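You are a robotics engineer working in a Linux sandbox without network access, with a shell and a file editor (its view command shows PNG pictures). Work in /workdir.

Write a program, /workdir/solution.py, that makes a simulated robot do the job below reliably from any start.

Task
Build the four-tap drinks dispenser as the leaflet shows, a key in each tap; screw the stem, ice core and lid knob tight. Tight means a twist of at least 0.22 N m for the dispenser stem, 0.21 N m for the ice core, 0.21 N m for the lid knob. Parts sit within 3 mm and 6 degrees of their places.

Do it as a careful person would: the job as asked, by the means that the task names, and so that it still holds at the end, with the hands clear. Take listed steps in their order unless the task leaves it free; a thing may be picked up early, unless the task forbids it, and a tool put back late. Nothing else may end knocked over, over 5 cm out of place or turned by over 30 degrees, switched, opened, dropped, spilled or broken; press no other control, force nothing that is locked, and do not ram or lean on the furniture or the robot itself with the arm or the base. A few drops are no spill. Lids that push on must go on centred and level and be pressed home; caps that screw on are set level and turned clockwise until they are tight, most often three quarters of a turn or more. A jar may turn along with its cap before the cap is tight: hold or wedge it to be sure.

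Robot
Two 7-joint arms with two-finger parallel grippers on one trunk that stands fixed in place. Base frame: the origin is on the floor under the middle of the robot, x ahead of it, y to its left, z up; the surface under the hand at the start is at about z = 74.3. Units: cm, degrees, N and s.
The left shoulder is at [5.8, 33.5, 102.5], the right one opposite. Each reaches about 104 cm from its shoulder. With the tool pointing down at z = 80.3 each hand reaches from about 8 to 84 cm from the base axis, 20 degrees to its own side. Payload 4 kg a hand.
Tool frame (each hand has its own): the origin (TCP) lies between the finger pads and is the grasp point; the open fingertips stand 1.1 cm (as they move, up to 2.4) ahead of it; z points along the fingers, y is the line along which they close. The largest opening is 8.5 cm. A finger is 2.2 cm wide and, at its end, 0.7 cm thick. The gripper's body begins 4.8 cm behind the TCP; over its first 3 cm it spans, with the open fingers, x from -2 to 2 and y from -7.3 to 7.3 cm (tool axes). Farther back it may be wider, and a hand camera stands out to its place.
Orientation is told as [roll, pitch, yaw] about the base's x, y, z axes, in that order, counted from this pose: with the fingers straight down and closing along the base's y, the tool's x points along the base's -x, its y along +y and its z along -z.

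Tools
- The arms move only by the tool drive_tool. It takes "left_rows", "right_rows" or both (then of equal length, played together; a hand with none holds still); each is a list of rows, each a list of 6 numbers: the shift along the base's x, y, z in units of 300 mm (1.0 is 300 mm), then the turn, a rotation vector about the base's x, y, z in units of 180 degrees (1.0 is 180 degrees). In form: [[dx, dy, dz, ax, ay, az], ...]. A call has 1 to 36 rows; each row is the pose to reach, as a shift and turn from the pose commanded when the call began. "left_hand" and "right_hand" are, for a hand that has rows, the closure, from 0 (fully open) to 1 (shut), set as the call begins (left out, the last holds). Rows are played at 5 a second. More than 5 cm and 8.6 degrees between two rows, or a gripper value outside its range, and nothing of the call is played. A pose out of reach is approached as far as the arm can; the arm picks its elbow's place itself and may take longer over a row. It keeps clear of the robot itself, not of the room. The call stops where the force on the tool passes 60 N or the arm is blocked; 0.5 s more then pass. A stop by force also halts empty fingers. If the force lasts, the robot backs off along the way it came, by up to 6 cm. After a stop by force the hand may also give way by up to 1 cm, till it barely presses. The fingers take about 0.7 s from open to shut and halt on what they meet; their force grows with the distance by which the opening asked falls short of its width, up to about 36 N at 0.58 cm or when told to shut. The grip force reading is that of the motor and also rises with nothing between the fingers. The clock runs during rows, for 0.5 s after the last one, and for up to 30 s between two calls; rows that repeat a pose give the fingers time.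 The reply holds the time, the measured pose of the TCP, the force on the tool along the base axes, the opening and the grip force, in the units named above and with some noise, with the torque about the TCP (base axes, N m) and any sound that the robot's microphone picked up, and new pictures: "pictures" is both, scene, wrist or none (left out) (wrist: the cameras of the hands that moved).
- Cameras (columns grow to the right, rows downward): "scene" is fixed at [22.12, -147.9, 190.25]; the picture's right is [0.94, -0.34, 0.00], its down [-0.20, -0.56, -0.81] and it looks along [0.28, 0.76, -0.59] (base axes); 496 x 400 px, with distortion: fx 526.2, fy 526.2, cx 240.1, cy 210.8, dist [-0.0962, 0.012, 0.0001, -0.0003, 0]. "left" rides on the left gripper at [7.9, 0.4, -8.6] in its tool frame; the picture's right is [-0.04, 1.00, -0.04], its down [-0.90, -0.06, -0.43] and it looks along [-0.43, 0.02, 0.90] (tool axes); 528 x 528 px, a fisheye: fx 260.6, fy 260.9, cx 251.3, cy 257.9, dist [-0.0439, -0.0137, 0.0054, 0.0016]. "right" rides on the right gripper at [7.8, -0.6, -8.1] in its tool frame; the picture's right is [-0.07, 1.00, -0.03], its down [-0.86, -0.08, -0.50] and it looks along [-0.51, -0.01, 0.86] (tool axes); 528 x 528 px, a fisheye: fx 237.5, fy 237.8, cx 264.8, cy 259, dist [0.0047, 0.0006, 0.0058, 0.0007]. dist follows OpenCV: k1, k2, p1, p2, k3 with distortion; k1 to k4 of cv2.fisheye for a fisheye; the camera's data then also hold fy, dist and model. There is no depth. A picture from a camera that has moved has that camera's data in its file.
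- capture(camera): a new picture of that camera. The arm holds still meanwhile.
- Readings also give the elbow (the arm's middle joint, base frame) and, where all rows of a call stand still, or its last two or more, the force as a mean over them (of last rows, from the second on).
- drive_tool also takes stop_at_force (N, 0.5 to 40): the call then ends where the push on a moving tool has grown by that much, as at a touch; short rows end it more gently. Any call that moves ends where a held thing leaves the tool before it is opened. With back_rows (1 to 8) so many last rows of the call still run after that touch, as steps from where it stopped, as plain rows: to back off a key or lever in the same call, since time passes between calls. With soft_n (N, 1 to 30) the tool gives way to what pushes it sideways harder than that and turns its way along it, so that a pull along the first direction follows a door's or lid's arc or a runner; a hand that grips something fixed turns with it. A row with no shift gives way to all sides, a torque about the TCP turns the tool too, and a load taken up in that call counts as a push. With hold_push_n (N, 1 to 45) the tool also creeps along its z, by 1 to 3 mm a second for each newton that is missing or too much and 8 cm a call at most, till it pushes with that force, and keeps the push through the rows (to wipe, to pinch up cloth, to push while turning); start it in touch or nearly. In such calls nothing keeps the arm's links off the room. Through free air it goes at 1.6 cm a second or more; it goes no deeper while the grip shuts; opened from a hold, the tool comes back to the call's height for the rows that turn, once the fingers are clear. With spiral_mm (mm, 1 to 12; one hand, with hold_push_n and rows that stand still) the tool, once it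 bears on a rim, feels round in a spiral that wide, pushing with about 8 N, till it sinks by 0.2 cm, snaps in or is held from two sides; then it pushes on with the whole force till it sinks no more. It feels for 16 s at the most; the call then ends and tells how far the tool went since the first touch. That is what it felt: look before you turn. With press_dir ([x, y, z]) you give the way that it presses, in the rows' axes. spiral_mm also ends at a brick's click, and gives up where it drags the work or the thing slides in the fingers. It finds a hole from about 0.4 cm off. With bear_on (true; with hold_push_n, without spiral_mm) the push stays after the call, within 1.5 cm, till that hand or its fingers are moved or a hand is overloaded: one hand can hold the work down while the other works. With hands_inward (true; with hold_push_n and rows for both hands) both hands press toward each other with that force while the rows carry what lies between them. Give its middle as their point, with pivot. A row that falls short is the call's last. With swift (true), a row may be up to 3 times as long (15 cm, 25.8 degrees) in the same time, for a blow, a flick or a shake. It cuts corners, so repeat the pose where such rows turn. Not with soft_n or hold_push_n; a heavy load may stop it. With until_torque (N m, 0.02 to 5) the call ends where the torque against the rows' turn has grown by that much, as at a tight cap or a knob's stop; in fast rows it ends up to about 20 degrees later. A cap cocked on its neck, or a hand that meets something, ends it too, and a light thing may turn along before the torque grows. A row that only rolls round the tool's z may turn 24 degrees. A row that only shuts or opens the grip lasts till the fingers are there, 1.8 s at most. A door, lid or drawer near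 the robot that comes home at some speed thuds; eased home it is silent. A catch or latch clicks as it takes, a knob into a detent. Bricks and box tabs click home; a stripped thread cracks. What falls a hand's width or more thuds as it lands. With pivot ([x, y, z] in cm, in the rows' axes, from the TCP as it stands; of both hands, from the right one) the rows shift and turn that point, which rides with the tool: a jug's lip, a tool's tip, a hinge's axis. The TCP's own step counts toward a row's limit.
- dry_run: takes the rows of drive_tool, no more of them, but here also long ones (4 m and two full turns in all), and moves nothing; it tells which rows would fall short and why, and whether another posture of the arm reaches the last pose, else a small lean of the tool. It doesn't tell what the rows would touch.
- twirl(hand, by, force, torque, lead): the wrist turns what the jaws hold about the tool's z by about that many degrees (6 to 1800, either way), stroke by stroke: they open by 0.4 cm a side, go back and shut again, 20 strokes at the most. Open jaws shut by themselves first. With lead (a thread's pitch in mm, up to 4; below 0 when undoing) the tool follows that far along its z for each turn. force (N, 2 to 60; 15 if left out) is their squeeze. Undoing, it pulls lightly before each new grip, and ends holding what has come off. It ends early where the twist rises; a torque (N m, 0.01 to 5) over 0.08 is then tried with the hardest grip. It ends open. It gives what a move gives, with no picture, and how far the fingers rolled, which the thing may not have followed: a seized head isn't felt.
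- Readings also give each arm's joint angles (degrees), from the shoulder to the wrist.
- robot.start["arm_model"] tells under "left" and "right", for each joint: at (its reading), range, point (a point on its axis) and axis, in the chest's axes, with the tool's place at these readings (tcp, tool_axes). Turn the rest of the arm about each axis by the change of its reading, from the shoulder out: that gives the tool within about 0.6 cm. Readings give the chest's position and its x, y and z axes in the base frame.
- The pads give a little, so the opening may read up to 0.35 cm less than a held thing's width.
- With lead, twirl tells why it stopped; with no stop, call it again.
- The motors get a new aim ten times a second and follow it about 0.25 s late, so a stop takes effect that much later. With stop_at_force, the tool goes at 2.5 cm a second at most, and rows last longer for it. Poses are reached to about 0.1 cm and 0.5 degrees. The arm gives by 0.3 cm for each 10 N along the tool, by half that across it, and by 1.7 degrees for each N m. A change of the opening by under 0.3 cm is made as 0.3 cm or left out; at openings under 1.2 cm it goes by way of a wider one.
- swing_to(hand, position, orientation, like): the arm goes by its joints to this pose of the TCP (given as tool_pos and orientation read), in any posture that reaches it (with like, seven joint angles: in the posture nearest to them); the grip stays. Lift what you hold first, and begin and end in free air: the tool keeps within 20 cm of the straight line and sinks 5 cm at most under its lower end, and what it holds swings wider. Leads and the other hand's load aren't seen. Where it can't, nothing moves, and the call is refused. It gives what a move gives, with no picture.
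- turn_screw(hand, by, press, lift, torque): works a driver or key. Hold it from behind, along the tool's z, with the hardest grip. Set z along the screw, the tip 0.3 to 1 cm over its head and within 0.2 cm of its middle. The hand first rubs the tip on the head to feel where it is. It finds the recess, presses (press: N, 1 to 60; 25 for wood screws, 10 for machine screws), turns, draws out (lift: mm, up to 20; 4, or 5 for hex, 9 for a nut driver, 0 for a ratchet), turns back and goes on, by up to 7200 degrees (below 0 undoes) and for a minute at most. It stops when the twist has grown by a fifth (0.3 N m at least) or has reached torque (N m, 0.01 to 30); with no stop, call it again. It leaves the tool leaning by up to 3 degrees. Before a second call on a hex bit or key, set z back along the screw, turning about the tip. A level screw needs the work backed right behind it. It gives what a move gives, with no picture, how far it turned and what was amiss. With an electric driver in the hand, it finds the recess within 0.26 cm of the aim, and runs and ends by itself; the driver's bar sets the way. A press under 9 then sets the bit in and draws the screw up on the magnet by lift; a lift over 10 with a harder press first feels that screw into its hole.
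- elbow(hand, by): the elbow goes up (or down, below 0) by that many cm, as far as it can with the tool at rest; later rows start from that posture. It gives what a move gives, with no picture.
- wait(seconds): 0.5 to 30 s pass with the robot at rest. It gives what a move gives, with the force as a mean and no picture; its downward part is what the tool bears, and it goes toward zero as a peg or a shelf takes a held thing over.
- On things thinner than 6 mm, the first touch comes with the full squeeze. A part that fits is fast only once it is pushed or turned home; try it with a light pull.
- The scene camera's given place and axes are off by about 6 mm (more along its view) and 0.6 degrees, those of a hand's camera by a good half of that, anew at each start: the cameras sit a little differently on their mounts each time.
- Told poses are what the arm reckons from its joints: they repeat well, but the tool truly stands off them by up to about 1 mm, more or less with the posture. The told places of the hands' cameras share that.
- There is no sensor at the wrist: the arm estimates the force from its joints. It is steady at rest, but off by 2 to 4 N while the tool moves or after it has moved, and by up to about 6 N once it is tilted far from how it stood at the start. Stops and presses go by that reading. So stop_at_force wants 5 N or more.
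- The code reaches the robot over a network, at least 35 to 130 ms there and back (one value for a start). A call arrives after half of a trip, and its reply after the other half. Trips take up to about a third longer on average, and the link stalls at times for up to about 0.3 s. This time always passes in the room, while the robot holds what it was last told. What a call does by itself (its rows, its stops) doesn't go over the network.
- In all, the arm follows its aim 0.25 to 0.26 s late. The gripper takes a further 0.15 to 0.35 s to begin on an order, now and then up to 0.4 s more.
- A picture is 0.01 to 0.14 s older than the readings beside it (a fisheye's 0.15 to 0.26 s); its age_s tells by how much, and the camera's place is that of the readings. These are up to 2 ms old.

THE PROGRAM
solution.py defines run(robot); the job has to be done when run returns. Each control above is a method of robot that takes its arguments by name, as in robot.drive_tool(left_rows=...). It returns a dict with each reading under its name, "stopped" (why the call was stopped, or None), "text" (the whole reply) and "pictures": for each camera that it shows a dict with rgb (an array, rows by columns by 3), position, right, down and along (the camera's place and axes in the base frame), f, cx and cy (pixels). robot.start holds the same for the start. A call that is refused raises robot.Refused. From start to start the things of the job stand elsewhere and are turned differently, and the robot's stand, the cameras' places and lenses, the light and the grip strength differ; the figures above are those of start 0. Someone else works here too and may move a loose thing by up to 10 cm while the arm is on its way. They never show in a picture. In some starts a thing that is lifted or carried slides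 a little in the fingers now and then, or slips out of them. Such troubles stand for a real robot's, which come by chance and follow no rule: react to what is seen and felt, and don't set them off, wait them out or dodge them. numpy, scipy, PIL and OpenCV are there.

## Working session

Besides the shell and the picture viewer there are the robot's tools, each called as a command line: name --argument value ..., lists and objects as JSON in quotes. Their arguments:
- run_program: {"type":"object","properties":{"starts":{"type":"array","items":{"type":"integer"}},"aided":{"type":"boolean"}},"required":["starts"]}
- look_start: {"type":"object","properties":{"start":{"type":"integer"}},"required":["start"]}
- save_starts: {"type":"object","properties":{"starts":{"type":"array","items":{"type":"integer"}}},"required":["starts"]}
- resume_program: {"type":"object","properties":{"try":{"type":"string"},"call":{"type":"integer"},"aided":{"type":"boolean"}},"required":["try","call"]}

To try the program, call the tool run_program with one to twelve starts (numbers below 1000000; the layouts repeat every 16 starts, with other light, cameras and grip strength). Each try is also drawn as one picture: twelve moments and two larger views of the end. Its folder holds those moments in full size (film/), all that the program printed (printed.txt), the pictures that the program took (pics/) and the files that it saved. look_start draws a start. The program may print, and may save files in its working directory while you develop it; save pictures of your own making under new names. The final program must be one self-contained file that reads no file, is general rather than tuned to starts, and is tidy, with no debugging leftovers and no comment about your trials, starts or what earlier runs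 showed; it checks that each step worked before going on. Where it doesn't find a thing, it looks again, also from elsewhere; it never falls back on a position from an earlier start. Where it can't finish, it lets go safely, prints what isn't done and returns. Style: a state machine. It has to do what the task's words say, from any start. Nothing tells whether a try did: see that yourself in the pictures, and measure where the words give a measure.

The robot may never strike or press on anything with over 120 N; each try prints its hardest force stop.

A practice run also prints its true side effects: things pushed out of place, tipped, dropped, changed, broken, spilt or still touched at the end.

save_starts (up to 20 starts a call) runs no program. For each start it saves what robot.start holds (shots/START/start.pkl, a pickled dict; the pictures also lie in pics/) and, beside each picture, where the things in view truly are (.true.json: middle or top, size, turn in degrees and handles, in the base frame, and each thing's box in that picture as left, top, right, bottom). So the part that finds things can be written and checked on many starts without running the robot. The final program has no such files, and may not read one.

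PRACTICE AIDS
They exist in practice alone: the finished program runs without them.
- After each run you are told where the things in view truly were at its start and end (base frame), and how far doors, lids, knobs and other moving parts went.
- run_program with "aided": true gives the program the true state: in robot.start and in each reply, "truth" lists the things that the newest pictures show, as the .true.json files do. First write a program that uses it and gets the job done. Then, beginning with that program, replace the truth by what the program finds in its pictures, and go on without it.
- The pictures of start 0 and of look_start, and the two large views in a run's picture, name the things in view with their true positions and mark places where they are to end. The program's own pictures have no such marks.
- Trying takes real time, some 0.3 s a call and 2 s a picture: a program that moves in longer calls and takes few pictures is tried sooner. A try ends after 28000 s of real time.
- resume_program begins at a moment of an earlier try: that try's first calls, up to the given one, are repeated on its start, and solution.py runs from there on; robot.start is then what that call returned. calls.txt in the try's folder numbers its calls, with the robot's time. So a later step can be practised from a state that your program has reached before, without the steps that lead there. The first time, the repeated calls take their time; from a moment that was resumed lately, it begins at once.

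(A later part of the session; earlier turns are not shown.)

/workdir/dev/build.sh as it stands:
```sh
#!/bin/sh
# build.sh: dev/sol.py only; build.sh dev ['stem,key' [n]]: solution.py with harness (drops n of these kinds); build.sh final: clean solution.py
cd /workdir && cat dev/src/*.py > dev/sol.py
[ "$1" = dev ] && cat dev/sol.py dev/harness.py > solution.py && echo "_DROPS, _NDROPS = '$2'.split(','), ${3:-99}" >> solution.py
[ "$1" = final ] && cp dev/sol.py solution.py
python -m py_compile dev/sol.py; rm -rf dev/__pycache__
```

```bash
cd /workdir && cat dev/src/80_machine.py
```

```text
# ---------------------------------------------------------------- the state machine

# Hand poses (x, y, z, yaw, tilt) of the left and the right arm from which the table is surveyed.
SURVEY = [((50, 30, 104, 170, 28), (50, -22, 104, 190, 28)),
          ((76, 30, 103, 180, 28), (74, -26, 104, 180, 28)),
          ((74, 2, 103, 165, 30), (74, -56, 104, 170, 28)),
          ((54, 0, 102, 160, 20), (52, -54, 102, 170, 20)),
          ((60, 12, 98, 60, 0), (60, -40, 98, 70, 0)),
          ((62, 24, 96, 170, 0), (62, -28, 96, 190, 0)),
          ((60, 16, 98, 280, 0), (60, -22, 98, 310, 0))]
ELBOW_UP = {"left": [-10, 2, -10, 112, -6, 38, 12], "right": [-5, 4, -20, 111, 8, 38, -12]}
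SEARCH = [(55, -62), (78, -58), (82, -34), (56, -38), (56, -14), (82, -10), (56, 10), (82, 14), (80, 38), (56, 34)]
# Where to try again with a part that has caught: so far along the pads, and so far along the closing line.
PROBES = [(0, 0), (-0.1, 0), (-0.05, 0.17), (-0.05, -0.17), (-0.25, 0), (0.15, 0), (0, 0), (0.3, 0)]
MOST_STROKES = 20
MOST_TRIES = 28
MOST_SEARCHES = 3
# How many degrees a key may seem askew before it is pushed square, round by round.
ASKEW_LIMITS = (3.0, 4.5, 6.0, 6.0)


def hand_pose(x, y, z, yaw, tilt):
    return frame([x, y, z], tool_axes(yaw, tilt))


def elsewhere(attempt, distance):
    """A level shift that is nil at first and then points another way with each attempt."""
    return distance * min(attempt, 1) * heading(43 + 137 * attempt)


class State(Enum):
    SURVEY = auto()
    PLAN = auto()
    FIND = auto()
    APPROACH = auto()
    GRASP = auto()
    DRAW = auto()
    LIFT = auto()
    AIM = auto()
    LOWER = auto()
    SCREW = auto()
    RELEASE = auto()
    CHECK = auto()
    INSPECT = auto()
    SQUARE = auto()
    RECOVER = auto()
    FINISH = auto()
    DONE = auto()


class Builder:
    """The state machine. Each state is a method that returns the next state."""

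    def __init__(self, robot):
        self.body = Body(robot)
        self.arm = self.body.arms[1]
        self.scene = self.planner = self.move = None
        self.held = None          # the pose of the part in the hand, in the tool's frame
        self.origin = None        # where that part was taken from
        self.misses = 0           # how often it failed to go in since then
        self.shaken = False       # whether a part has been tightened since all keys were seen in their taps
        self.nudged = 0           # how often keys were pushed square since that tightening
        self.tries = Counter()    # moves and setbacks, for each step of the leaflet
        self.searches = Counter()  # searches of the whole table that were in vain, for each kind

    def run(self):
        state = State.SURVEY
        while state is not State.DONE:
            try:
                state = getattr(self, state.name.lower())()
            except (Setback, ValueError, IndexError) as setback:
                print(f"{self.step.kind}, {state.name.lower()}: {setback}")
                self.tries[self.progress] += 1
                if isinstance(setback, Slipped) and self.held is not None:
                    self.note_fall()
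                if state is State.FINISH:
                    state = State.DONE
                else:
                    state = State.RECOVER if self.tries[self.progress] < MOST_TRIES + 4 else State.FINISH

    # ------------------------------------------------------------ helpers

    @property
    def progress(self):
        return len(self.scene.built) if self.scene else 0

    @property
    def undone(self):
        """The leaflet's steps that are still to do."""
        built = Counter(PARTS[thing.kind] for thing in (self.scene.built if self.scene else ()))
        return list((Counter(LEAFLET) - built).elements())

    @property
    def step(self):
        return (self.undone + LEAFLET[-1:])[0]

    @property
    def part(self):
        return PARTS[self.move.thing.kind]

    def carried(self):
        """The held part, brought up to date with the hand."""
        self.move.thing.pose = self.arm.pose @ self.held
        return self.move.thing

    def note_fall(self):
        """The held part has fallen: expect it in its place if it was over that, else on the table."""
        thing, self.held = self.carried(), None
        fallen = thing.resting(np.r_[thing.middle[:2], self.scene.table.z]).pose
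        thing.pose = self.move.goal if apart(thing.pose, self.move.goal) < 2 else fallen

    def balls(self, arm):
        """The hand's balls, with those of what it holds."""
        if self.held is None or arm is not self.arm:
            return np.vstack([hand_balls(round(gap, 1)) for gap in (arm.gap, FULL_GAP * (1 - arm.closure))])
        skin = self.move.thing.moved(self.held).point(self.move.thing.shape.skin)
        return np.vstack([hand_balls(round(arm.gap, 1)), np.c_[skin, np.full(len(skin), 0.2)]])

    def obstacles(self, roaming=0.0):
        table = [0, 0, 200, self.scene.table.z]
        return np.vstack([self.scene.pillars([] if self.held is None else [self.move.thing], roaming), table])

    def route(self, goal, arm=None):
        arm = arm or self.arm
        return arm.route(goal, self.balls(arm), self.obstacles(ROAMING))

    def raised(self, pose, least, roaming=0.0):
        """The pose, raised by at least so much and till the hand is clear of everything."""
        return shifted(pose, UP * max(least, lift_needed(pose[None], self.balls(self.arm), self.obstacles(roaming), 1.0)[0]))

    def down_to(self, pose):
        """Rows' poses that go across till they are over a nearby pose, and then straight down on it."""
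        over = shifted(pose, max((self.arm.aim - pose)[2, 3], 0.6) * UP)
        return self.arm.route(over, self.balls(self.arm), self.obstacles(), 0.5) + straight(over, pose) + [pose]

    def park(self, arm):
        goal = hand_pose(38, 65 * arm.outward, 108, 180 + 40 * arm.outward, 5)
        if apart(arm.pose, goal) > 2:
            arm.go(self.route(goal, arm))
        if arm.twisted:
            arm.swing(goal, ELBOW_UP[arm.side])

    def take_arm(self, arm):
        """Work with this arm, with the other one out of its way."""
        for other in self.body.arms:
            if other is not arm or arm.twisted:
                self.park(other)
        self.arm = arm

    def take_nearest_arm(self, point):
        self.take_arm(min(self.body.arms, key=lambda arm: np.linalg.norm(point - arm.shoulder)))

    def open_hand(self, by):
        self.arm.ask_gap(self.move.width + by)
        self.arm.stay(4)

    def shut_hand(self, **options):
        self.arm.ask_gap(0)
        self.arm.stay(6, **options)
        if abs(self.arm.gap - self.move.width) > 0.35:
            raise Setback("the fingers did not close on it")

    def look_from(self, pose, roaming=0.0):
        """A picture from as near to a pose as the arm's reach and the things around allow."""
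        for reach in np.linspace(EASY_REACH + 1, FULL_REACH, 3):
            pose = self.raised(self.arm.within_reach(pose, reach), 0, roaming)
        return self.arm.look(self.route(pose))

    def look_around(self, point):
        """Three pictures of what lies round a point."""
        self.take_nearest_arm(point)
        arm, views, out = self.arm, [], bearing(point - self.arm.shoulder)
        arm.ask_gap(0)
        for side in (-1, 0, 1):
            x, y, _ = point - (17 if side else 14) * heading(out + 85 * side)
            z = max(self.scene.table.z + 21, point[2] + 12)
            views.append(self.look_from(hand_pose(x, y, z, out + 180 + 25 * side, 26), ROAMING))
        return views

    def vantage(self, aligned, target):
        """A pose near the aligned one from which the camera looks steeply past the held part at the target's top."""
        arm, over = self.arm, self.raised(aligned, target.top[2] + 1.0 - self.move.goal[2, 3])
        marks = target.top + np.array([1.2 * heading(a) - z * UP for a in range(0, 360, 60) for z in (0, 1.5)])
        steepest = (target.top - arm.last_view.from_pose(over).eye) * [1, 1, 0]
        for shift in sorted(shifts_within(15, 1.5), key=lambda s: np.linalg.norm(s - steepest) + 0.6 * np.linalg.norm(s)):
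            pose = shifted(over, shift)
            view, part = arm.last_view.from_pose(pose), self.move.thing.moved(pose @ self.held)
            hidden = [solid.hides(part.local(marks), part.local(view.eye)) for solid in part.shape.solids]
            if view.sees(marks).all() and not np.any(hidden) and arm.posture(self.raised(pose, 0))[0] < FULL_REACH:
                return self.raised(pose, 0)
        return over

    def check_hold(self, view):
        """See whether the part has slid in the fingers, and if so, how it sits now."""
        if self.arm.gap < self.move.width - 0.35:
            raise Slipped("it is no longer in the fingers")
        pads = place(view.tool, (fingertip(self.move.width) - 0.7) * UP)
        self.held = np.linalg.inv(view.tool) @ refit_held(self.carried(), view, pads, self.part.play).pose

    def follow_stack(self, support, view, hiding):
        """See where a built part is now and move the others and the goal with it. Returns how far off it was."""
        seen = settle(support, [view], 0.6, hiding)
        if seen.match < LEAST_MATCH:
            nearby = np.linalg.norm((PLACES - support.at)[..., :2], axis=-1) < ROAMING + 2
            guesses = candidates(standing(support.kind, support.at[2], support.size), [view], nearby, 4)
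            seen = best([seen] + [settle(guess, [view], 1.0, hiding) for guess in guesses])
            if not seen.certain:
                raise Setback(f"the {support.kind} is not where it was")
        change, distance = seen.pose @ np.linalg.inv(support.pose), apart(seen.pose, support.pose)
        self.move.goal = change @ self.move.goal
        for thing in self.scene.built:
            thing.pose = change @ thing.pose
        return distance

    def target(self):
        """What the held part has to go on or into."""
        support = self.scene.named(self.part.support)
        if self.part.kind == "key":
            return Thing("tap", frame([*self.move.goal[:2, 3], support.at[2]]), support.size)
        return self.scene.named("stem") if self.part.kind == "seal" else support

    def nudges(self):
        """The strokes of the next round of pushing keys square."""
        rounds_left = self.nudged < len(ASKEW_LIMITS)
        return self.planner.nudges(self.scene.askew(ASKEW_LIMITS[self.nudged])) if rounds_left else []

    # ------------------------------------------------------------ states

    def survey(self):
        """Look over the whole table with both hands, calibrate their cameras and find the parts."""
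        arms, views, aside = self.body.arms, [], elsewhere(self.tries[0], 3.0)
        for arm, pose in zip(arms, SURVEY[0]):
            arm.swing(shifted(hand_pose(*pose), aside), ELBOW_UP[arm.side])
            arm.ask_gap(0)
        for poses in SURVEY:
            goals = {arm: shifted(hand_pose(*pose), aside) for arm, pose in zip(arms, poses)}
            self.body.play({arm: eased(partial(between, arm.aim, goal, spin=arm.spin_to(goal))) + [goal] * 2
                            for arm, goal in goals.items()}, pictures="wrist")
            views += [arm.view() for arm in arms]
        self.scene = Scene(views, {arm.side: arm.mount for arm in arms})
        self.planner = Planner(self.scene, arms)
        return State.PLAN

    def plan(self):
        """Choose the next move toward the leaflet's next step."""
        scene, step, self.move = self.scene, self.step, None
        self.tries[self.progress] += 1
        if self.tries[self.progress] >= MOST_TRIES or not (self.undone or self.shaken):
            return State.FINISH
        if self.shaken and step.kind != "key":
            return State.INSPECT
        if not scene.waiting(step.kind) or scene.missing - set(self.searches):
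            return State.FIND
        for thing in scene.waiting(step.kind):
            if scene.built and not step.twist and self.planner.seated(thing):
                scene.build(thing)
                return State.PLAN
        move = self.planner.advance(step.kind)
        if move is None:
            scene.lose(scene.waiting(step.kind)[0])
            raise Setback("no hand can get at it")
        self.take_arm(move.arm)
        self.move = move
        return State.APPROACH

    def find(self):
        """Look again for the missing parts: round where they were last, then all over the table."""
        scene, points = self.scene, [thing.middle for thing in self.scene.lost]
        table = [np.r_[xy, scene.table.z] + elsewhere(self.searches[self.step.kind], 8.0) for xy in SEARCH]
        points += sorted(table, key=lambda point: min((np.linalg.norm(point - last) for last in points), default=0))
        while scene.missing and points:
            views = self.look_around(points[0])
            points = [point for point in points if np.linalg.norm(point - points[0]) > 7]
            scene.review(views)
            scene.regain(views)
        scene.lost, self.planner.site = [], None
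        self.searches = Counter({kind: self.searches[kind] + 1 for kind in scene.missing})
        if scene.waiting(self.step.kind):
            return State.PLAN
        if self.searches[self.step.kind] >= MOST_SEARCHES:
            return State.FINISH
        return State.INSPECT if self.shaken else State.PLAN

    def approach(self):
        """Come over the part and see exactly where it is now, and that its neighbours have stayed."""
        arm, move, scene, thing = self.arm, self.move, self.scene, self.move.thing
        arm.ask_gap(max(move.width + OPENING, 6.5))
        for roaming in (ROAMING, 0):
            pose = self.raised(thing.pose @ move.grip, 4.0, roaming)
            if roaming or np.linalg.norm((arm.aim - pose)[:3, 3]) > 1.5:
                view = arm.look(self.route(arm.within_reach(pose, FULL_REACH)) if roaming else straight(arm.aim, pose))
                scene.review([view], [thing])
                if not roaming or best_views(thing, [view], 1):
                    seen = settle(thing, [view], 1.0, scene.near(thing))
                    if not seen.certain and thing.kind != "key":
                        seen = settle(thing, [view], 3.0, scene.near(thing))
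                    if not seen.certain and seen.match < LEAST_MATCH + 0.1 * apart(seen.pose, thing.pose):
                        raise Setback("it is not where it was")
                    thing.pose = seen.pose
                if scene.lost:
                    return State.PLAN
        if thing.kind == "foot" and move.to_seat and np.linalg.norm(thing.at - move.goal[:3, 3]) < 0.8:
            scene.build(thing)
            return State.PLAN
        return State.GRASP

    def grasp(self):
        """Close the fingers on the part, and see how it sits in them."""
        arm, move, thing = self.arm, self.move, self.move.thing
        pose = thing.pose @ move.grip
        self.planner.failed.append(pose)
        arm.ask_gap(move.width + move.opening)
        before = shifted(pose, 3.5 * thing.pose[:3, 2]) if self.part.rim else pose
        over = shifted(before, (arm.aim - before)[2, 3] * UP)
        arm.go(straight(arm.aim, over) + [over] * 3)
        arm.follow(straight(arm.aim, before, pose), stop_at_force=12)
        if np.linalg.norm((arm.pose - pose)[:3, 3]) > 0.45:
            raise Setback("the fingers met something")
        self.shut_hand(pictures="wrist")
        self.planner.failed.pop()
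        view, closing = arm.view(), pose[:3, 1]
        self.origin, self.misses = thing.pose, 0
        thing.pose = shifted(thing.pose, closing * (closing @ (arm.pose - pose)[:3, 3]))
        if not self.part.rim:
            spread = np.array([0.1, 0.1, 0, 0.3, 0.3, 3 if thing.kind == "tap ring" else 0])
            thing.pose = refine(thing, [view], spread, self.scene.near(thing), pivot=thing.at).pose
        self.held = np.linalg.inv(arm.pose) @ thing.pose
        if self.part.rim:
            self.check_hold(view)
        if self.part.twist and move.to_seat and (np.abs(thing.at - move.goal[:3, 3]) < [2.3, 2.3, 1.0]).all():
            move.goal[:2, 3] = thing.at[:2]
            return State.SCREW
        return State.DRAW if move.drawn else State.LIFT

    def draw(self):
        """Slide the part along the table."""
        self.arm.go(straight(self.arm.aim, shifted(self.arm.aim, (self.move.goal - self.origin)[:3, 3])))
        return State.RELEASE

    def lift(self):
        """Lift the part, take it from under what hangs over it, and see that it has come along."""
        arm, built = self.arm, self.scene.built
        roof = [thing.pillars() for thing in built if thing.floor > self.carried().middle[2] + 1]
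        out = up = shifted(arm.aim, 3.5 * UP)
        while roof and clearance(out[None], self.balls(arm), np.vstack(roof))[0] < 0.15:
            out = shifted(out, heading(bearing(self.carried().middle - built[0].at)))
        self.check_hold(arm.look(straight(arm.aim, up, out)))
        return State.AIM

    def aim(self):
        """Carry the part to where the camera sees both it and its goal, and measure both."""
        move, scene = self.move, self.scene
        aligned = move.goal @ np.linalg.inv(self.held)
        if not (move.to_seat and scene.built):
            self.check_hold(self.arm.look(self.route(self.raised(aligned, 3.0))))
            return State.LOWER
        view = self.arm.look(self.route(self.vantage(aligned, self.target())))
        self.check_hold(view)
        support = scene.named(self.part.support)
        hiding = [self.carried()] + scene.built[scene.built.index(support) + 1:]
        if self.follow_stack(support, view, hiding) > 1:
            return State.AIM
        if self.part.kind == "key":
            move.goal[:2, 3] = refine(self.target(), [view], np.array([0.03, 0.03, 0, 0, 0, 0]), hiding).at[:2]
        return State.LOWER

    def lower(self):
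        """Line the part up over its goal and bring it down gently till it bears."""
        arm, move, part, size = self.arm, self.move, self.part, self.scene.size
        if not move.to_seat:
            part = Part(part.kind, 0.0, 1.0, "", part.width, part.tips, rub=NEVER)
        probe = turn(UP * bearing(arm.aim[:3, 0]))[:, :2] @ PROBES[self.misses % len(PROBES)]
        home = shifted(move.goal, probe) @ np.linalg.inv(self.held)

        def height():
            return (arm.pose - home)[2, 3]

        arm.go(self.down_to(shifted(home, ((part.entry - part.seat) * size + 1.0) * UP)))
        miss = (move.goal[:3, 3] + probe - self.carried().at) * [1, 1, 0]
        arm.sink(height() - (0.9 if part.stir else part.stop * size), miss)
        if part.stir and height() < 1.4:
            arm.go(helix(shifted(arm.aim, (0.75 - height()) * UP), part.stir, 0.45))
            arm.sink(height() - part.stop, step=0.1)
        if height() > part.slack * size and self.misses >= part.rub:
            arm.stay(3, hold_push_n=8, spiral_mm=3, press_dir=[0, 0, -1])
        if height() > part.slack * size:
            raise Setback("it caught on the way down")
        return State.SCREW if part.twist else State.RELEASE

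    def screw(self):
        """Turn the part clockwise, stroke by stroke, till it has twice running held more than the twist asked for."""
        arm, start, proofs = self.arm, self.arm.pose, 0
        axis, self.held = (self.move.goal[:2, 3] + self.carried().at[:2]) / 2, None
        angles = np.arange(0, np.clip(arm.roll + ROLL_LIMIT, 40, 150), ROW_TURN)
        arm.follow([turned(arm.aim, -angle * UP, np.r_[axis, 0]) for angle in angles], hold_push_n=5)
        for _ in range(MOST_STROKES):
            if yaw_between(start, arm.pose) > 70:
                axis = pivot_between(start, arm.pose)
            loaded = arm.read("ft_torque")[2]
            self.open_hand(1.4)
            proofs = proofs + 1 if loaded - arm.read("ft_torque")[2] > self.part.twist + 0.04 else 0
            if proofs == 2:
                self.move.goal[:2, 3] = axis
                return State.CHECK
            centred = frame([*axis, arm.pose[2, 3]], tool_axes(yaw_and_tilt(arm.pose)[0]))
            back = rolled(centred, -15 if proofs else arm.roll - ROLL_LIMIT)
            arm.go([centred] + back)
            arm.go(back[-1:])
            self.shut_hand()
            start = arm.pose
            if not proofs:
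                arm.follow(rolled(arm.aim, 270, 15), hold_push_n=5, until_torque=0.3)
            if yaw_between(start, arm.pose) < 8:
                arm.follow(rolled(arm.aim, 9, 2))
        raise Setback("it did not get tight")

    def release(self):
        self.carried()
        self.held = None
        self.open_hand(1.2)
        return State.CHECK

    def check(self):
        """Rise from the part and see that it stays where it belongs."""
        arm, move, scene, thing = self.arm, self.move, self.scene, self.move.thing
        thing.pose = move.goal
        view, others = arm.look(straight(arm.aim, self.raised(arm.aim, 4.0))), scene.near(thing)
        if thing.kind == "key" and move.to_seat:
            seen = key_in(move.goal, thing.size, view, others)
        else:
            seen = settle(thing, [view], 0.6, others)
        if not seen or seen.match < LEAST_MATCH or (move.to_seat and apart(seen.pose, move.goal) > 0.35):
            raise Setback("it is not in its place")
        thing.pose = (level_or_cocked(seen, view) if thing.kind == "lid" and move.to_seat else seen).pose
        if move.to_seat and lean(thing.pose) < 2.5:
            scene.build(thing)
            if self.part.twist and PARTS["key"] not in self.undone:
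                self.shaken, self.nudged = True, 0
        return State.PLAN

    def inspect(self):
        """Look along the blade of each key, as tightening a part can shake the keys round or out."""
        self.take_nearest_arm(self.scene.built[0].at)
        self.arm.ask_gap(0)
        views = []
        for seat in self.scene.key_seats:
            poses = [seat @ frame([3.2 * end, -4.5, 6.5], tool_axes(270 - 60 * end)) for end in (1, -1)]
            views.append(self.look_from(min(poses, key=lambda pose: abs(self.arm.posture(pose)[3]))))
        self.scene.review_keys(views)
        if self.nudges():
            return State.SQUARE
        self.shaken = self.step.kind == "key"
        return State.PLAN

    def square(self):
        """Push the blades of askew keys crosswise with the sides of the fingertips."""
        nudges, self.nudged = self.nudges(), self.nudged + 1
        for arm, (*stroke, back) in nudges:
            self.take_arm(arm)
            arm.ask_gap(NUDGE_GAP)
            arm.go(self.route(stroke[0]))
            for pose in stroke[1:]:
                arm.follow(list(between(arm.aim, pose, np.linspace(0.1, 1, 10))), stop_at_force=6)
            arm.go(straight(arm.aim, back) + [back])
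        return State.INSPECT

    def recover(self):
        """After a setback: aim a held part anew or take it back; else let go, rise and look for it."""
        arm, move = self.arm, self.move
        if move is None:
            return State.PLAN if self.scene else State.SURVEY
        if self.held is None:
            self.open_hand(move.opening)
            self.scene.lose(move.thing)
            clear = self.raised(arm.aim, 0.5)
            arm.go(straight(arm.aim, clear, arm.within_reach(self.raised(clear, 0.5, ROAMING), FULL_REACH)))
            return State.PLAN
        self.misses += 1
        if self.misses >= self.part.offers or self.tries[self.progress] >= MOST_TRIES:
            move.goal, move.to_seat = self.origin, False
        arm.go(straight(arm.aim, self.raised(arm.aim, 1.0)))
        return State.AIM

    def finish(self):
        """Take the hands clear and tell what is left undone."""
        askew = self.scene.askew(ASKEW_LIMITS[-1]) if self.scene else []
        undone = [part.kind for part in self.undone] + ["squaring a key"] * len(askew)
        print("Not done: " + ", ".join(undone) if undone else "The dispenser is built.")
        if self.held is not None:
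            self.arm.follow(straight(self.arm.aim, shifted(self.arm.aim, -30 * UP)), stop_at_force=6)
            self.release()
        for arm in self.body.arms if self.scene else ():
            self.park(arm)
        return State.DONE


def run(robot):
    Builder(robot).run()
```

```bash
cd /workdir && cat dev/src/50_find.py
```

```text
# ---------------------------------------------------------------- finding things

MAP_LOW, MAP_HIGH, MAP_STEP = np.array([30.0, -96.0]), np.array([118.0, 80.0]), 0.16
PLACES = level_grid(MAP_LOW, MAP_HIGH, 2 * MAP_STEP, 0)
CELLS, LAYER = 320, 0.6
ROUGH_TABLE_HEIGHT = 74.3
LEAST_MATCH = 0.22
ROAMING = 10.0


def find_grid(views, z):
    """The drip grid, known by its crowd of dots."""
    dots = np.vstack([bright_dots(view, np.r_[view.eye[:2], z + DOT_HEIGHT], 22) for view in views])
    if len(dots) < 30:
        return None
    middle = dots[cKDTree(dots).query_ball_point(dots, 7.5, return_length=True).argmax()]
    crowd = dots[np.linalg.norm(dots - middle, axis=1) < 11]
    middle = np.percentile(crowd, (4, 96), axis=0).mean(0)
    grid = Thing("drip grid", frame(middle - DOT_HEIGHT * UP), 1.0)
    readings = [reading for view in best_views(grid, views, 4) if (reading := read_dots(view, grid, 2.5))]
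    return max(readings, key=lambda reading: len(reading[1]))[0] if readings else None


def outline_spectra(guess):
    """The Fourier transforms of a thing's level edges as seen from above, by their layer."""
    points, tangents = guess.shape.edges(guess.local(guess.middle + [0.1, 0.1, 200]))
    points, tangents = guess.point(points), tangents @ guess.pose[:3, :3].T
    across = (tangents[:, 0] - 1j * tangents[:, 1]) ** 2 / len(points)
    index = np.round((points - guess.middle)[:, :2] / MAP_STEP).astype(int)
    layers, spectra = np.round(points[:, 2] / LAYER).astype(int), {}
    for layer in np.unique(layers):
        outline = np.zeros((CELLS, CELLS), np.complex64)
        np.add.at(outline, tuple(index[layers == layer].T), across[layers == layer])
        spectra[layer] = fft.fft2(outline).conj()
    return spectra


class Overhead(dict):
    """The Fourier transforms of a view's edges on level layers round the point under the camera."""

    def __init__(self, view, z):
        super().__init__()
        corner = np.round((view.eye[:2] - MAP_LOW) / (2 * MAP_STEP)).astype(int) - CELLS // 4
        corner = np.clip(corner, 0, np.array(PLACES.shape[:2]) - CELLS // 2)
        low = PLACES[tuple(corner)]
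        self.view, self.window = view, tuple(slice(c, c + CELLS // 2) for c in corner)
        self.plane = level_grid(low, low + (CELLS - 0.5) * MAP_STEP, MAP_STEP, 0)
        ground = self.plane[::2, ::2] + z * UP
        clear = ndimage.uniform_filter(sample(view.clear_mask, view.project(ground)), 25)
        self.weight = clear ** 4 * np.exp(-((ground - view.eye)[..., :2] ** 2).sum(-1) / 17 ** 2)

    def __missing__(self, layer):
        view, pixels = self.view, self.view.project(self.plane + layer * LAYER * UP)
        directions = edge_directions(sample(view.smooth, pixels), view.grain)[1]
        self[layer] = fft.fft2((directions[..., 0] + 1j * directions[..., 1]) * sample(view.clear_mask, pixels))
        return self[layer]

    def votes(self, outline):
        """How well an outline shows at each place of the window."""
        response = fft.ifft2(sum(self[layer] * outline[layer] for layer in outline)).real
        return self.weight * cv2.dilate(response, np.ones((5, 5)))[::2, ::2]


def candidates(guesses, views, allowed, count, ways=1):
    """Guesses moved to the allowed places where their outlines show best, with so many of them to a place."""
    overheads, peaks, found = [Overhead(view, guesses[0].floor) for view in views], [], []
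    weights = np.full(allowed.shape, 0.15, np.float32)
    for overhead in overheads:
        weights[overhead.window] += overhead.weight
    for guess in guesses:
        outline, score = outline_spectra(guess), np.zeros_like(weights)
        for overhead in overheads:
            score[overhead.window] += overhead.votes(outline)
        score = cv2.blur(score / weights, (3, 3)) * allowed
        high = (score == cv2.dilate(score, np.ones((9, 9)))) & (score > 0.02)
        peaks += sorted(zip(score[high], PLACES[high], [guess] * high.sum()), key=lambda peak: -peak[0])[:count]
    for _, spot, guess in sorted(peaks, key=lambda peak: -peak[0]):
        if len(found) < count and sum(np.linalg.norm((other.middle - spot)[:2]) < 2 for other in found) < ways:
            found.append(guess.resting(spot + guess.floor * UP))
    return found


def off_colour(thing, view):
    """From 0 to 2: how unlike the thing's colour the picture is where its main solid should be."""
    skin = thing.shape.solids[0].skin()
    inner = thing.point(0.7 * skin + 0.15 * (skin.min(0) + skin.max(0)))
    tint = np.median(tints(sample(view.smooth, view.project(inner))), axis=0)
    return min(2.0, float((((tint - thing.shape.tint) / [0.25, 0.35, 0.6]) ** 2).sum()))


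def unhidden(thing, views, others):
    """The share of a thing's edges in the views that the other things do not hide."""
    return sum(len(thing.edges(view, others)[0]) / (len(thing.edges(view)[0]) + 1) for view in views) / len(views)


def confirm(thing, views, others=()):
    """The thing where its nearest views place it, each on its own, rated by edges and colour."""
    views = best_views(thing, views, 4)
    if not views:
        return thing.moved(thing.pose)
    fits = [settle(thing, [view], 1.0, others) for view in views]
    found = thing.moved(frame(np.median([fit.at for fit in fits], axis=0), best(fits).pose[:3, :3]))
    found.match = (sum(fit.match for fit in fits) / (len(fits) + 0.2)
                   - 0.1 * np.median([off_colour(fit, view) for fit, view in zip(fits, views)]))
    return found


def key_in(seat, size, view, others):
    """The key that the view shows at a seat, turned as it is; None if it shows the tap's bore better."""
    guesses = [Thing("key from above", pose, size) for pose in yawed(seat, 6)[:30]]
    key = search(guesses, [view], shifts_within(0.35, 0.07), others)[0]
    key = refine(key, [view], np.array([0.1, 0.1, 0, 0, 0, 5]), others)
    bore = settle(Thing("tap", shifted(seat, -TAP_FLOOR * size * UP), size), [view], 0.35)
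    return replace(key, kind="key") if key.match > max(bore.match, LEAST_MATCH) else None


def standing(kind, z, size):
    """A kind of thing standing on a level, turned in every way that makes a difference."""
    shape = SHAPES[kind]
    yaws = np.arange(0, 360 / shape.folds, shape.turns) if shape.folds else [0]
    return [Thing(kind, frame(z * UP, turn(UP * yaw)), size) for yaw in yaws]


def tumbled(kind, z, size):
    """The ways in which a kind of thing may have come to rest on a level, or on something low that stands there."""
    shape, guesses = SHAPES[kind], []
    for rise in (0, 1.5, 3.0):
        guesses += standing(kind, z + rise, size)
    for angle in shape.leans:
        count = 1 + int(min(5 * (shape.radius + shape.height), 60) * math.sin(math.radians(angle)))
        spins = np.arange(0, 90, 7.5) if shape.folds > 2 else [0]
        for yaw, spin in product(np.linspace(0, 360, count, endpoint=False), spins):
            thing = Thing(kind, frame(rotation=turn(UP * yaw) @ turn([angle, 0, 0]) @ turn(UP * spin)), size)
            guesses += [thing.resting((z + rise) * UP) for rise in ((0, 1.5, 3.0) if shape.radius < 2.5 else (0,))]
    return guesses


class Table:
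    """The table's top, known by its colour, and the leaflet that stands on it."""
    STEP, LEAFLET_AREA, LEAFLET_HEIGHT = 0.5, 100.0, 28.0

    def __init__(self, views, grid):
        self.z = grid.at[2]
        self.ground = level_grid(MAP_LOW, MAP_HIGH, self.STEP, self.z)
        middle = (np.abs(self.ground[..., 0] - grid.at[0]) < 12) & (np.abs(self.ground[..., 1]) < 35)
        votes, total = 0, 0.004
        for side in {view.side for view in views}:
            seen = [self._seen_in(view) for view in views if view.side == side]
            usual = np.median(np.vstack([tint[middle & (weight > 0.1)] for tint, weight in seen]), axis=0)
            for tint, weight in seen:
                votes += weight * (np.linalg.norm((tint - usual) * [1, 1, 0.15], axis=-1) < 0.11)
                total += weight
        self.bare = (votes / total).astype(np.float32)
        labels, _ = ndimage.label(ndimage.binary_opening(self.bare > 0.5, iterations=3))
        top = (labels == np.bincount(labels[middle & (labels > 0)]).argmax()).astype(np.uint8)
        cv2.fillConvexPoly(top, cv2.convexHull(cv2.findNonZero(top)), 1)
        self.margins = ndimage.distance_transform_edt(np.pad(top, 1))[1:-1, 1:-1].astype(np.float32) * self.STEP

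    def _seen_in(self, view):
        pixels = view.project(self.ground)
        return (tints(sample(cv2.blur(view.rgb, (3, 3)), pixels)),
                (sample(view.clear_mask, pixels) > 0.99) * unit(view.eye - self.ground)[..., 2] ** 6)

    def margin(self, points):
        """How far inside the table's edge the points lie."""
        return sample(self.margins, ((points[..., :2] - MAP_LOW) / self.STEP)[..., ::-1])

    def leaflet(self, things):
        """Pillars around whatever covers much of the table and is none of the things."""
        known = np.vstack([thing.pillars() for thing in things])
        covered = (self.bare < 0.3) & (self.margins > 0) & (room_at(self.ground, known) > 1.5)
        labels, _ = ndimage.label(ndimage.binary_opening(covered, iterations=4))
        large = (labels > 0) & (np.bincount(labels.ravel())[labels] * self.STEP ** 2 > self.LEAFLET_AREA)
        points = self.ground[::6, ::6][ndimage.binary_erosion(large, iterations=3)[::6, ::6]]
        return points[:, [0, 1, 2, 2]] * [1, 1, 0, 1] + [0, 0, 2.5, self.LEAFLET_HEIGHT]


class Scene:
    """What stands where: loose parts, the parts built so far, and the things to leave alone."""
    LARGE = ("foot", "drip pan", "tap ring", "globe", "strainer", "lid", "key block")
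    SMALL = ("stem", "ice core", "knob", "seal")

    def __init__(self, views, mounts):
        grid = find_grid(views, ROUGH_TABLE_HEIGHT)
        if grid is None:
            raise Setback("the drip grid was not found")
        grid = Thing(grid.kind, shifted(grid.pose, (ROUGH_TABLE_HEIGHT - grid.at[2]) * UP), 1.0)
        self.size, self.loose, self.built, self.fixtures, self.lost = 1.0, [grid], [], [], []
        self._calibrate(views, mounts)
        self.table, self.leaflet = Table(views, grid), np.zeros((0, 4))
        self._discover(self.LARGE, views, 3)
        self.leaflet = self.table.leaflet(self.things)
        for _ in range(2):
            self._calibrate(views, mounts)
        self.table.z = grid.at[2]
        self._discover(self.SMALL, views, 8)
        self._find_keys(views)
        if (seal := self.named("seal")) and seal.at[2] > self.table.z + 0.5:
            self.fixtures.append(Thing("seal rest", frame([*seal.at[:2], self.table.z]), self.size))

    def _calibrate(self, views, mounts):
        sightings = [(thing, view, *marks) for thing in self.loose for view in views
                     if thing.shape.tint != GLASS and (marks := read_marks(view, thing))]
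        self.size = calibrate(sightings, mounts, self.size)
        for thing in self.things:
            thing.size = self.size
            thing.pose = shifted(thing.pose, (self.loose[0].at[2] - thing.at[2]) * UP)

    def _discover(self, kinds, views, tries):
        """Add a standing thing of each of these kinds, where nothing else stands."""
        allowed, found = (self.table.margin(PLACES) > 1) & (room_at(PLACES, self.pillars()) > 0.8), []
        for kind in kinds:
            rises = [0, SHAPES["seal rest"].height] if kind == "seal" else [0]
            guesses = [guess for rise in rises for guess in standing(kind, self.table.z + rise * self.size, self.size)]
            found += [confirm(guess, views) for guess in candidates(guesses, views, allowed, tries)]
        self._adopt([thing for thing in found if thing.match > LEAST_MATCH])

    def _adopt(self, found):
        """Add the best find of each kind, unless a better one of another kind has its place."""
        added = []
        for thing in sorted(found, key=lambda thing: -thing.match - 0.02 * thing.shape.radius):
            if all(other.kind != thing.kind and room_at(thing.middle, other.pillars()) > 1 for other in added):
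                added.append(thing)
                (self.fixtures if thing.shape.tint == WOOD else self.loose).append(thing)

    def _find_keys(self, views):
        """Add the keys that stand in the key block."""
        block = self.named("key block")
        if block is None or not best_views(block, views, 1):
            return
        block.pose = settle(block, best_views(block, views, 4), 0.8).pose
        for slot in KEY_SLOTS:
            guesses = [key.moved(shifted(key.pose, block.point(slot))) for key in standing("key", 0, self.size)]
            showing = best_views(guesses[0], views, 4) or views
            key = settle(search(guesses, showing, shifts_within(0.3, 0.1), [block])[0], showing, 0.1, [block])
            if key.certain and "key" in self.missing:
                self.loose.append(key)

    @property
    def things(self):
        return self.built + self.loose + self.fixtures

    @property
    def missing(self):
        """The kinds of which fewer things are known than the job has."""
        needed = Counter([part.kind for part in LEAFLET] + ["key block"])
        return set(needed - Counter(thing.kind for thing in self.things))

    @property
    def key_seats(self):
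        """The poses of keys that stand crosswise in the taps."""
        ring = self.named("tap ring")
        return [frame([*ring.point(tap[:3, 3])[:2], ring.at[2] + TAP_FLOOR * self.size],
                      turn(UP * bearing((ring.pose @ tap)[:3, 1]))) for tap in TAPS]

    def askew(self, limit):
        """The built keys that are more than so many degrees from crosswise, each with its seat."""
        return [(key, seat) for key in self.built if key.kind == "key" for seat in self.key_seats
                if apart(key.pose, seat) < 1 and abs(key.pose[:3, 0] @ seat[:3, 1]) > math.radians(limit)]

    def named(self, kind):
        return next((thing for thing in self.things if thing.kind == kind), None)

    def waiting(self, kind):
        return [thing for thing in self.loose if thing.kind == kind]

    def pillars(self, without=(), roaming=0.0):
        """Pillars around everything; those of loose parts wider by as much as someone may have moved them."""
        return np.vstack([self.leaflet] + [thing.pillars() + [0, 0, roaming * (thing in self.loose), 0]
                                           for thing in self.things if thing not in without]
                         + [thing.pillars() + [0, 0, ROAMING, 0] for thing in self.lost if roaming])

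    def near(self, thing):
        """The things that may hide some of a thing."""
        return [other for other in self.things if other is not thing and (rise := other.top[2] - thing.floor) > 0.2
                and np.linalg.norm((thing.middle - other.middle)[:2]) < thing.radius + other.radius + rise]

    def build(self, thing):
        self.loose.remove(thing)
        self.built.append(thing)

    def with_built(self, thing, pose):
        """The scene as it would be with a loose part built in at a pose."""
        scene = copy(self)
        scene.loose, scene.built = [other for other in self.loose if other is not thing], self.built + [thing.moved(pose)]
        return scene

    def lose(self, thing):
        """Note that a thing is no longer where it was. A key at the block casts doubt on all that stands there."""
        doubtful, block = [thing], self.named("key block")
        if thing.kind == "key" and block and room_at(thing.middle, block.pillars()) < 1:
            doubtful = [block] + [key for key in self.waiting("key") if room_at(key.middle, block.pillars()) < 1]
        self.lost += doubtful
        for things in (self.built, self.loose, self.fixtures):
            things[:] = [other for other in things if other not in doubtful]

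    def review(self, views, without=()):
        """Lose the loose parts that these views should show well, and do not."""
        for thing in [thing for thing in self.loose if thing.kind != "key" and thing not in without]:
            good = [view for view in best_views(thing, views, 3) if unit(view.eye - thing.middle)[2] > 0.6
                    and unhidden(thing, [view], self.near(thing)) > 0.7]
            if good and max(settle(thing, [view], 0.6, self.near(thing)).match for view in good) < LEAST_MATCH:
                self.lose(thing)

    def review_keys(self, views):
        """From a view of each tap: how the ring is turned now, which taps have a key, and how these are turned."""
        ring, hiding = self.named("tap ring"), [thing for thing in self.built if thing.kind != "key"]
        guesses = [ring.moved(turned(ring.pose, UP * angle)) for angle in range(-45, 45)]
        ring.pose = settle(search(guesses, views, shifts_within(0.2, 0.1), hiding)[0], views, 0.1, hiding).pose
        self.built, self.lost = list(hiding), [thing for thing in self.lost if thing.kind != "key"]
        for seat, view in zip(self.key_seats, views):
            if key := key_in(seat, self.size, view, hiding):
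                self.built.append(key.moved(frame(seat[:3, 3], key.pose[:3, :3])))
            else:
                self.lost.append(Thing("key", frame([*seat[:2, 3], self.table.z]), self.size))

    def rated(self, guesses, views):
        """Fits from guesses at a stray thing, rated by edges and colour."""
        found = []
        for guess in guesses:
            if len(showing := best_views(guess, views, 3)) < 2:
                continue
            thing = locate(guess, showing, self.near(guess))
            thing.match *= min(1.0, unhidden(thing, showing, self.near(guess)) / 0.6)
            thing.match -= 0.1 * np.median([off_colour(thing, view) for view in showing])
            if lean(thing.pose) < (4 if thing.at[2] < self.table.z + 0.35 else 1.5):
                thing.pose = uprighted(thing.pose, thing.middle)
            rise = thing.floor - self.table.z
            if rise < (0.8 if thing.kind == "globe" else 0.35):
                thing.pose = shifted(thing.pose, -rise * UP)
            known = [other for other in self.things if other.kind == thing.kind]
            if rise > -0.6 and all(np.linalg.norm(thing.middle - other.middle) > 2 for other in known):
                found.append(thing)
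        return found

    def strays(self, kind, views):
        """Rated fits of a kind of thing, however it has come to rest."""
        ways = tumbled(kind, self.table.z, self.size)
        allowed = (self.table.margin(PLACES) > 1) & (room_at(PLACES, self.leaflet) > 0)
        guesses = candidates(ways, views, allowed, 18, ways=3) + [thing for thing in self.lost if thing.kind == kind]
        found = self.rated(guesses, views)
        if found and (first := best(found)).match > LEAST_MATCH:
            guesses = [way.resting(np.r_[first.middle[:2], way.floor])
                       for way in ways if abs(way.floor - first.floor) < 1]
            showing = best_views(first, views, 3) or views
            found += self.rated(search(guesses, showing, shifts_within(0.9, 0.15), keep=3), views)
        return found

    def regain(self, views):
        """Add the missing things that these views show."""
        if "key block" in self.missing:
            self._discover(["key block"], views, 3)
            self._find_keys(views)
        self._adopt([thing for kind in sorted(self.missing - {"key block"})
                     for thing in self.strays(kind, views) if thing.certain])
```

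```bash
cd /workdir && cat dev/harness.py && cat dev/ev.sh
```

```text
# ================================================================ practice harness (not part of the program)
import pickle, os, traceback, time as _time
_LOG = open('log.txt', 'w', buffering=1)
_NAMES = {'dispenser foot':'foot','tap key':'key','rubber seal':'seal','glass globe':'globe','strainer ring':'strainer','dispenser lid':'lid','dispenser stem':'stem','lid knob':'knob'}
np.set_printoptions(precision=2, suppress=True, linewidth=200)
import builtins
def _log(*a): builtins.print(*a, file=_LOG)
def print(t):
    _log('PRINT', t)
    if t.startswith(('Not done', 'The disp')): builtins.print(t[:40])
_ST = dict(n=0, shots=0, b=None, state='', truth=None)
_call = Body.call
def call(self, control, **a):
    _ST['n'] += 1
    try: return _call(self, control, **a)
    finally:
        r = self.reply; h = a.get('hand') or ('right' if 'right_rows' in a else 'left')
        if r.get('pictures'): _ST['truth'] = r.get('truth')
        extra = {k: v for k, v in r.items() if not k.startswith(('left', 'right', 'chest', 'time_s', 'text', 'truth', 'pictures', 'stopped', 'stops so', 'arm_model'))}
        opts = {k: v for k, v in a.items() if not k.startswith(('left', 'right', 'pictures', 'hand', 'like', 'position', 'orientation'))}
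        _log(f"   c{_ST['n']} t{r['time_s']} {h[0]} {len(a.get(h + '_rows', [])) or control} {opts or ''} {r[h + '_tool_pos']} {r[h + '_orientation']} F{r[h + '_ft_force']} T{r[h + '_ft_torque']} g{r[h + '_finger_gap']}/{r[h + '_grasp_force']} q{np.round(r[h + '_joint angles']).astype(int).tolist()} {r['stopped'] or ''} {extra or ''}".replace(', ', ' '))
Body.call = call
_view = Arm.view
def view(self):
    b = _ST['b']; v = _view(self); v.number = _ST['shots']; _ST['shots'] += 1
    with open('shots.pk', 'ab') as f:
        pickle.dump(dict(side=self.side, picture=dict(self.body.reply['pictures'][self.side]), tool=self.pose, gap=self.gap, truth=self.body.reply.get('truth'), mount=self.mount.copy(), state=_ST['state'], call=_ST['n'],
                         kind=b.move.thing.kind if b.move else None, held=b.held, goal=b.move.goal if b.move else None, size=b.scene.size if b.scene else 1, z=b.scene.table.z if b.scene else 0,
                         things=[(t.kind, t.pose, 'b' if t in b.scene.built else 'l' if t in b.scene.loose else 'f', bool(b.move) and t is b.move.thing) for t in b.scene.things] if b.scene else []), f)
    return v
Arm.view = view
def _err(t):
    c = [x for x in _ST['truth'] or [] if _NAMES.get(x['name'], x['name']) == t.kind]
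    if not c: return ''
    x = min(c, key=lambda x: np.linalg.norm(x['centre'] - t.middle))
    return f"err{t.middle - x['centre']} tilt {x['tilt']}"
_settle = settle
def settle(thing, views, *a, **k):
    r = _settle(thing, views, *a, **k)
    if _ST['state'] not in ('survey', 'find') and (not _ST.get('rev') or r.match < .3): _log(f"   fit v{[v.number for v in views]} {r.kind} m{r.match:.2f} d{r.at - thing.at} {_err(r)}")
    return r
_review = Scene.review
def review(self, *a):
    _ST['rev'] = 1; _review(self, *a); _ST['rev'] = 0
Scene.review = review
_refit = refit_held
def refit_held(thing, view, *a):
    r = _refit(thing, view, *a); R = view.tool[:3, :3]
    _log(f"   hold v{view.number} {r.kind} m{match(thing, [view]):.2f} {_err(thing)}" + ('' if r is thing else f" SLID m{r.match:.2f} d{(r.middle - thing.middle) @ R} a{turn_vector(r.pose[:3, :3] @ thing.pose[:3, :3].T) @ R} {_err(r)}"))
    return r
def _wrap(name):
    f = getattr(Builder, name)
    def g(self):
        _ST['b'] = self; _ST['state'] = name; t0 = _time.process_time()
        try: r = f(self)
        except Exception as e:
            _log(f'!! {name} {self.step.kind}: {e!r}')
            if not isinstance(e, Setback): _log(traceback.format_exc())
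            raise
        m = self.move
        if name == 'survey': _log('SURVEY', round(self.scene.size, 3), round(self.scene.table.z, 2), [a.mount for a in self.body.arms], ' '.join(f'{t.kind[-4:]} {t.match:.2f}' for t in self.scene.things))
        elif name == 'plan' and r is State.APPROACH: _log(f"PLAN {m.thing.kind} {m.arm.side} {m.thing.at} -> {'seat' if m.to_seat else 'spot'} {m.goal[:3, 3]} tilt {np.linalg.norm(yaw_and_tilt(m.grip)[1]):.0f} cost {m.cost:.1f}")
        elif name in ('find', 'recover'): _log(f' {name.upper()} -> {r.name} cpu {_time.process_time() - t0:.0f}')
        return r
    setattr(Builder, name, g)
for _s in State:
    if hasattr(Builder, _s.name.lower()): _wrap(_s.name.lower())
_regain = Scene.regain
def regain(self, views):
    before = list(self.things); _regain(self, views)
    for t in self.things:
        if t not in before: _log(f" FOUND v{[v.number for v in views]} {t.kind} m{t.match:.2f} lean {lean(t.pose):.0f} rise {t.floor - self.table.z:.1f} {_err(t)}")
Scene.regain = regain
_play = Body.play
def play(self, paths, pictures='none', **o):
    b = _ST['b']
    if 'rng' not in _ST:
        _ST['rng'] = np.random.default_rng(int(np.asarray(self.robot.start['pictures']['scene']['rgb']).sum())); _ST['drops'] = list(_ST['rng'].permutation(_DROPS))[:_NDROPS]
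    if _ST['state'] == 'aim' and b.move.thing.kind in _ST['drops'] and lean(b.origin) < 4 and len(paths[b.arm]) > 6:
        rng, arm, path = _ST['rng'], b.arm, paths[b.arm]; _ST['drops'].remove(b.move.thing.kind)
        k = int(rng.integers(2, min(9, len(path) - 2)))
        tip = turned(path[k], heading(rng.uniform(0, 360)) * rng.choice([0, 8, 20]))
        _play(self, {arm: path[:k + 1] + straight(path[k], tip)})
        arm.ask_gap(b.move.width + 1.5)
        try: _play(self, {arm: [shifted(tip, (path[k + 1] - path[k])[:3, 3] * s) for s in (0.5, 1, 1.5)] + [shifted(tip, (path[k + 1] - path[k])[:3, 3] * 1.5)] * 3})
        except Slipped: pass
        _log(f'DROP {b.move.thing.kind} row {k} from {b.carried().at}')
        raise Slipped('dropped')
    return _play(self, paths, pictures, **o)
Body.play = play
_rk = Scene.review_keys
def review_keys(self, views):
    _ST['state'] = 'find'; _rk(self, views); _ST['state'] = 'inspect'; ring = self.named('tap ring'); T = _ST['truth'] or []
    r = [t for t in T if t['name'] == 'tap ring']
    _log(f" KEYS v{[v.number for v in views]} ring {wrap(bearing(ring.pose[:3, 0]) - r[0]['yaw'], 90) if r else 0:.1f}", *[f"{bearing(k.at - ring.at):.0f}:{wrap(bearing(k.pose[:3, 0]) - bearing(ring.pose[:3, 0]), 90):.1f}/" + ''.join(f"{wrap(t['yaw'] - r[0]['yaw'], 90):.0f}" for t in T if r and t['name'] == 'tap key' and np.linalg.norm(t['centre'] - k.middle) < 1) for k in self.built if k.kind == 'key'])
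Scene.review_keys = review_keys
#!/bin/sh
# ev.sh 023 [extra pattern]: setbacks per start, repeats folded
for d in $(ls -dv /workdir/runs/$1_*); do echo "== ${d##*/}: $(tail -1 $d/printed.txt | cut -c1-22) spirals $(grep -c spiral $d/log.txt)"; grep -E "^!!|^DROP|${2:-XXX}" $d/log.txt | sed -E "s/(Setback|Slipped)\(.//; s/ +/ /g; s/stopped in row [0-9]+ \([a-z ]+\)://; s/; the commanded.*//" | cut -c1-${3:-120} | uniq -c | sed -E 's/^ +(1 )?//'; done
```

```bash
cd /workdir && dev/build.sh dev && tail -2 solution.py && df -h /workdir | tail -1 && du -sh runs
```

```text
Scene.review_keys = review_keys
_DROPS, _NDROPS = ''.split(','), 99
/dev/vda        252G   15G   67G  19% /
14G	runs
```

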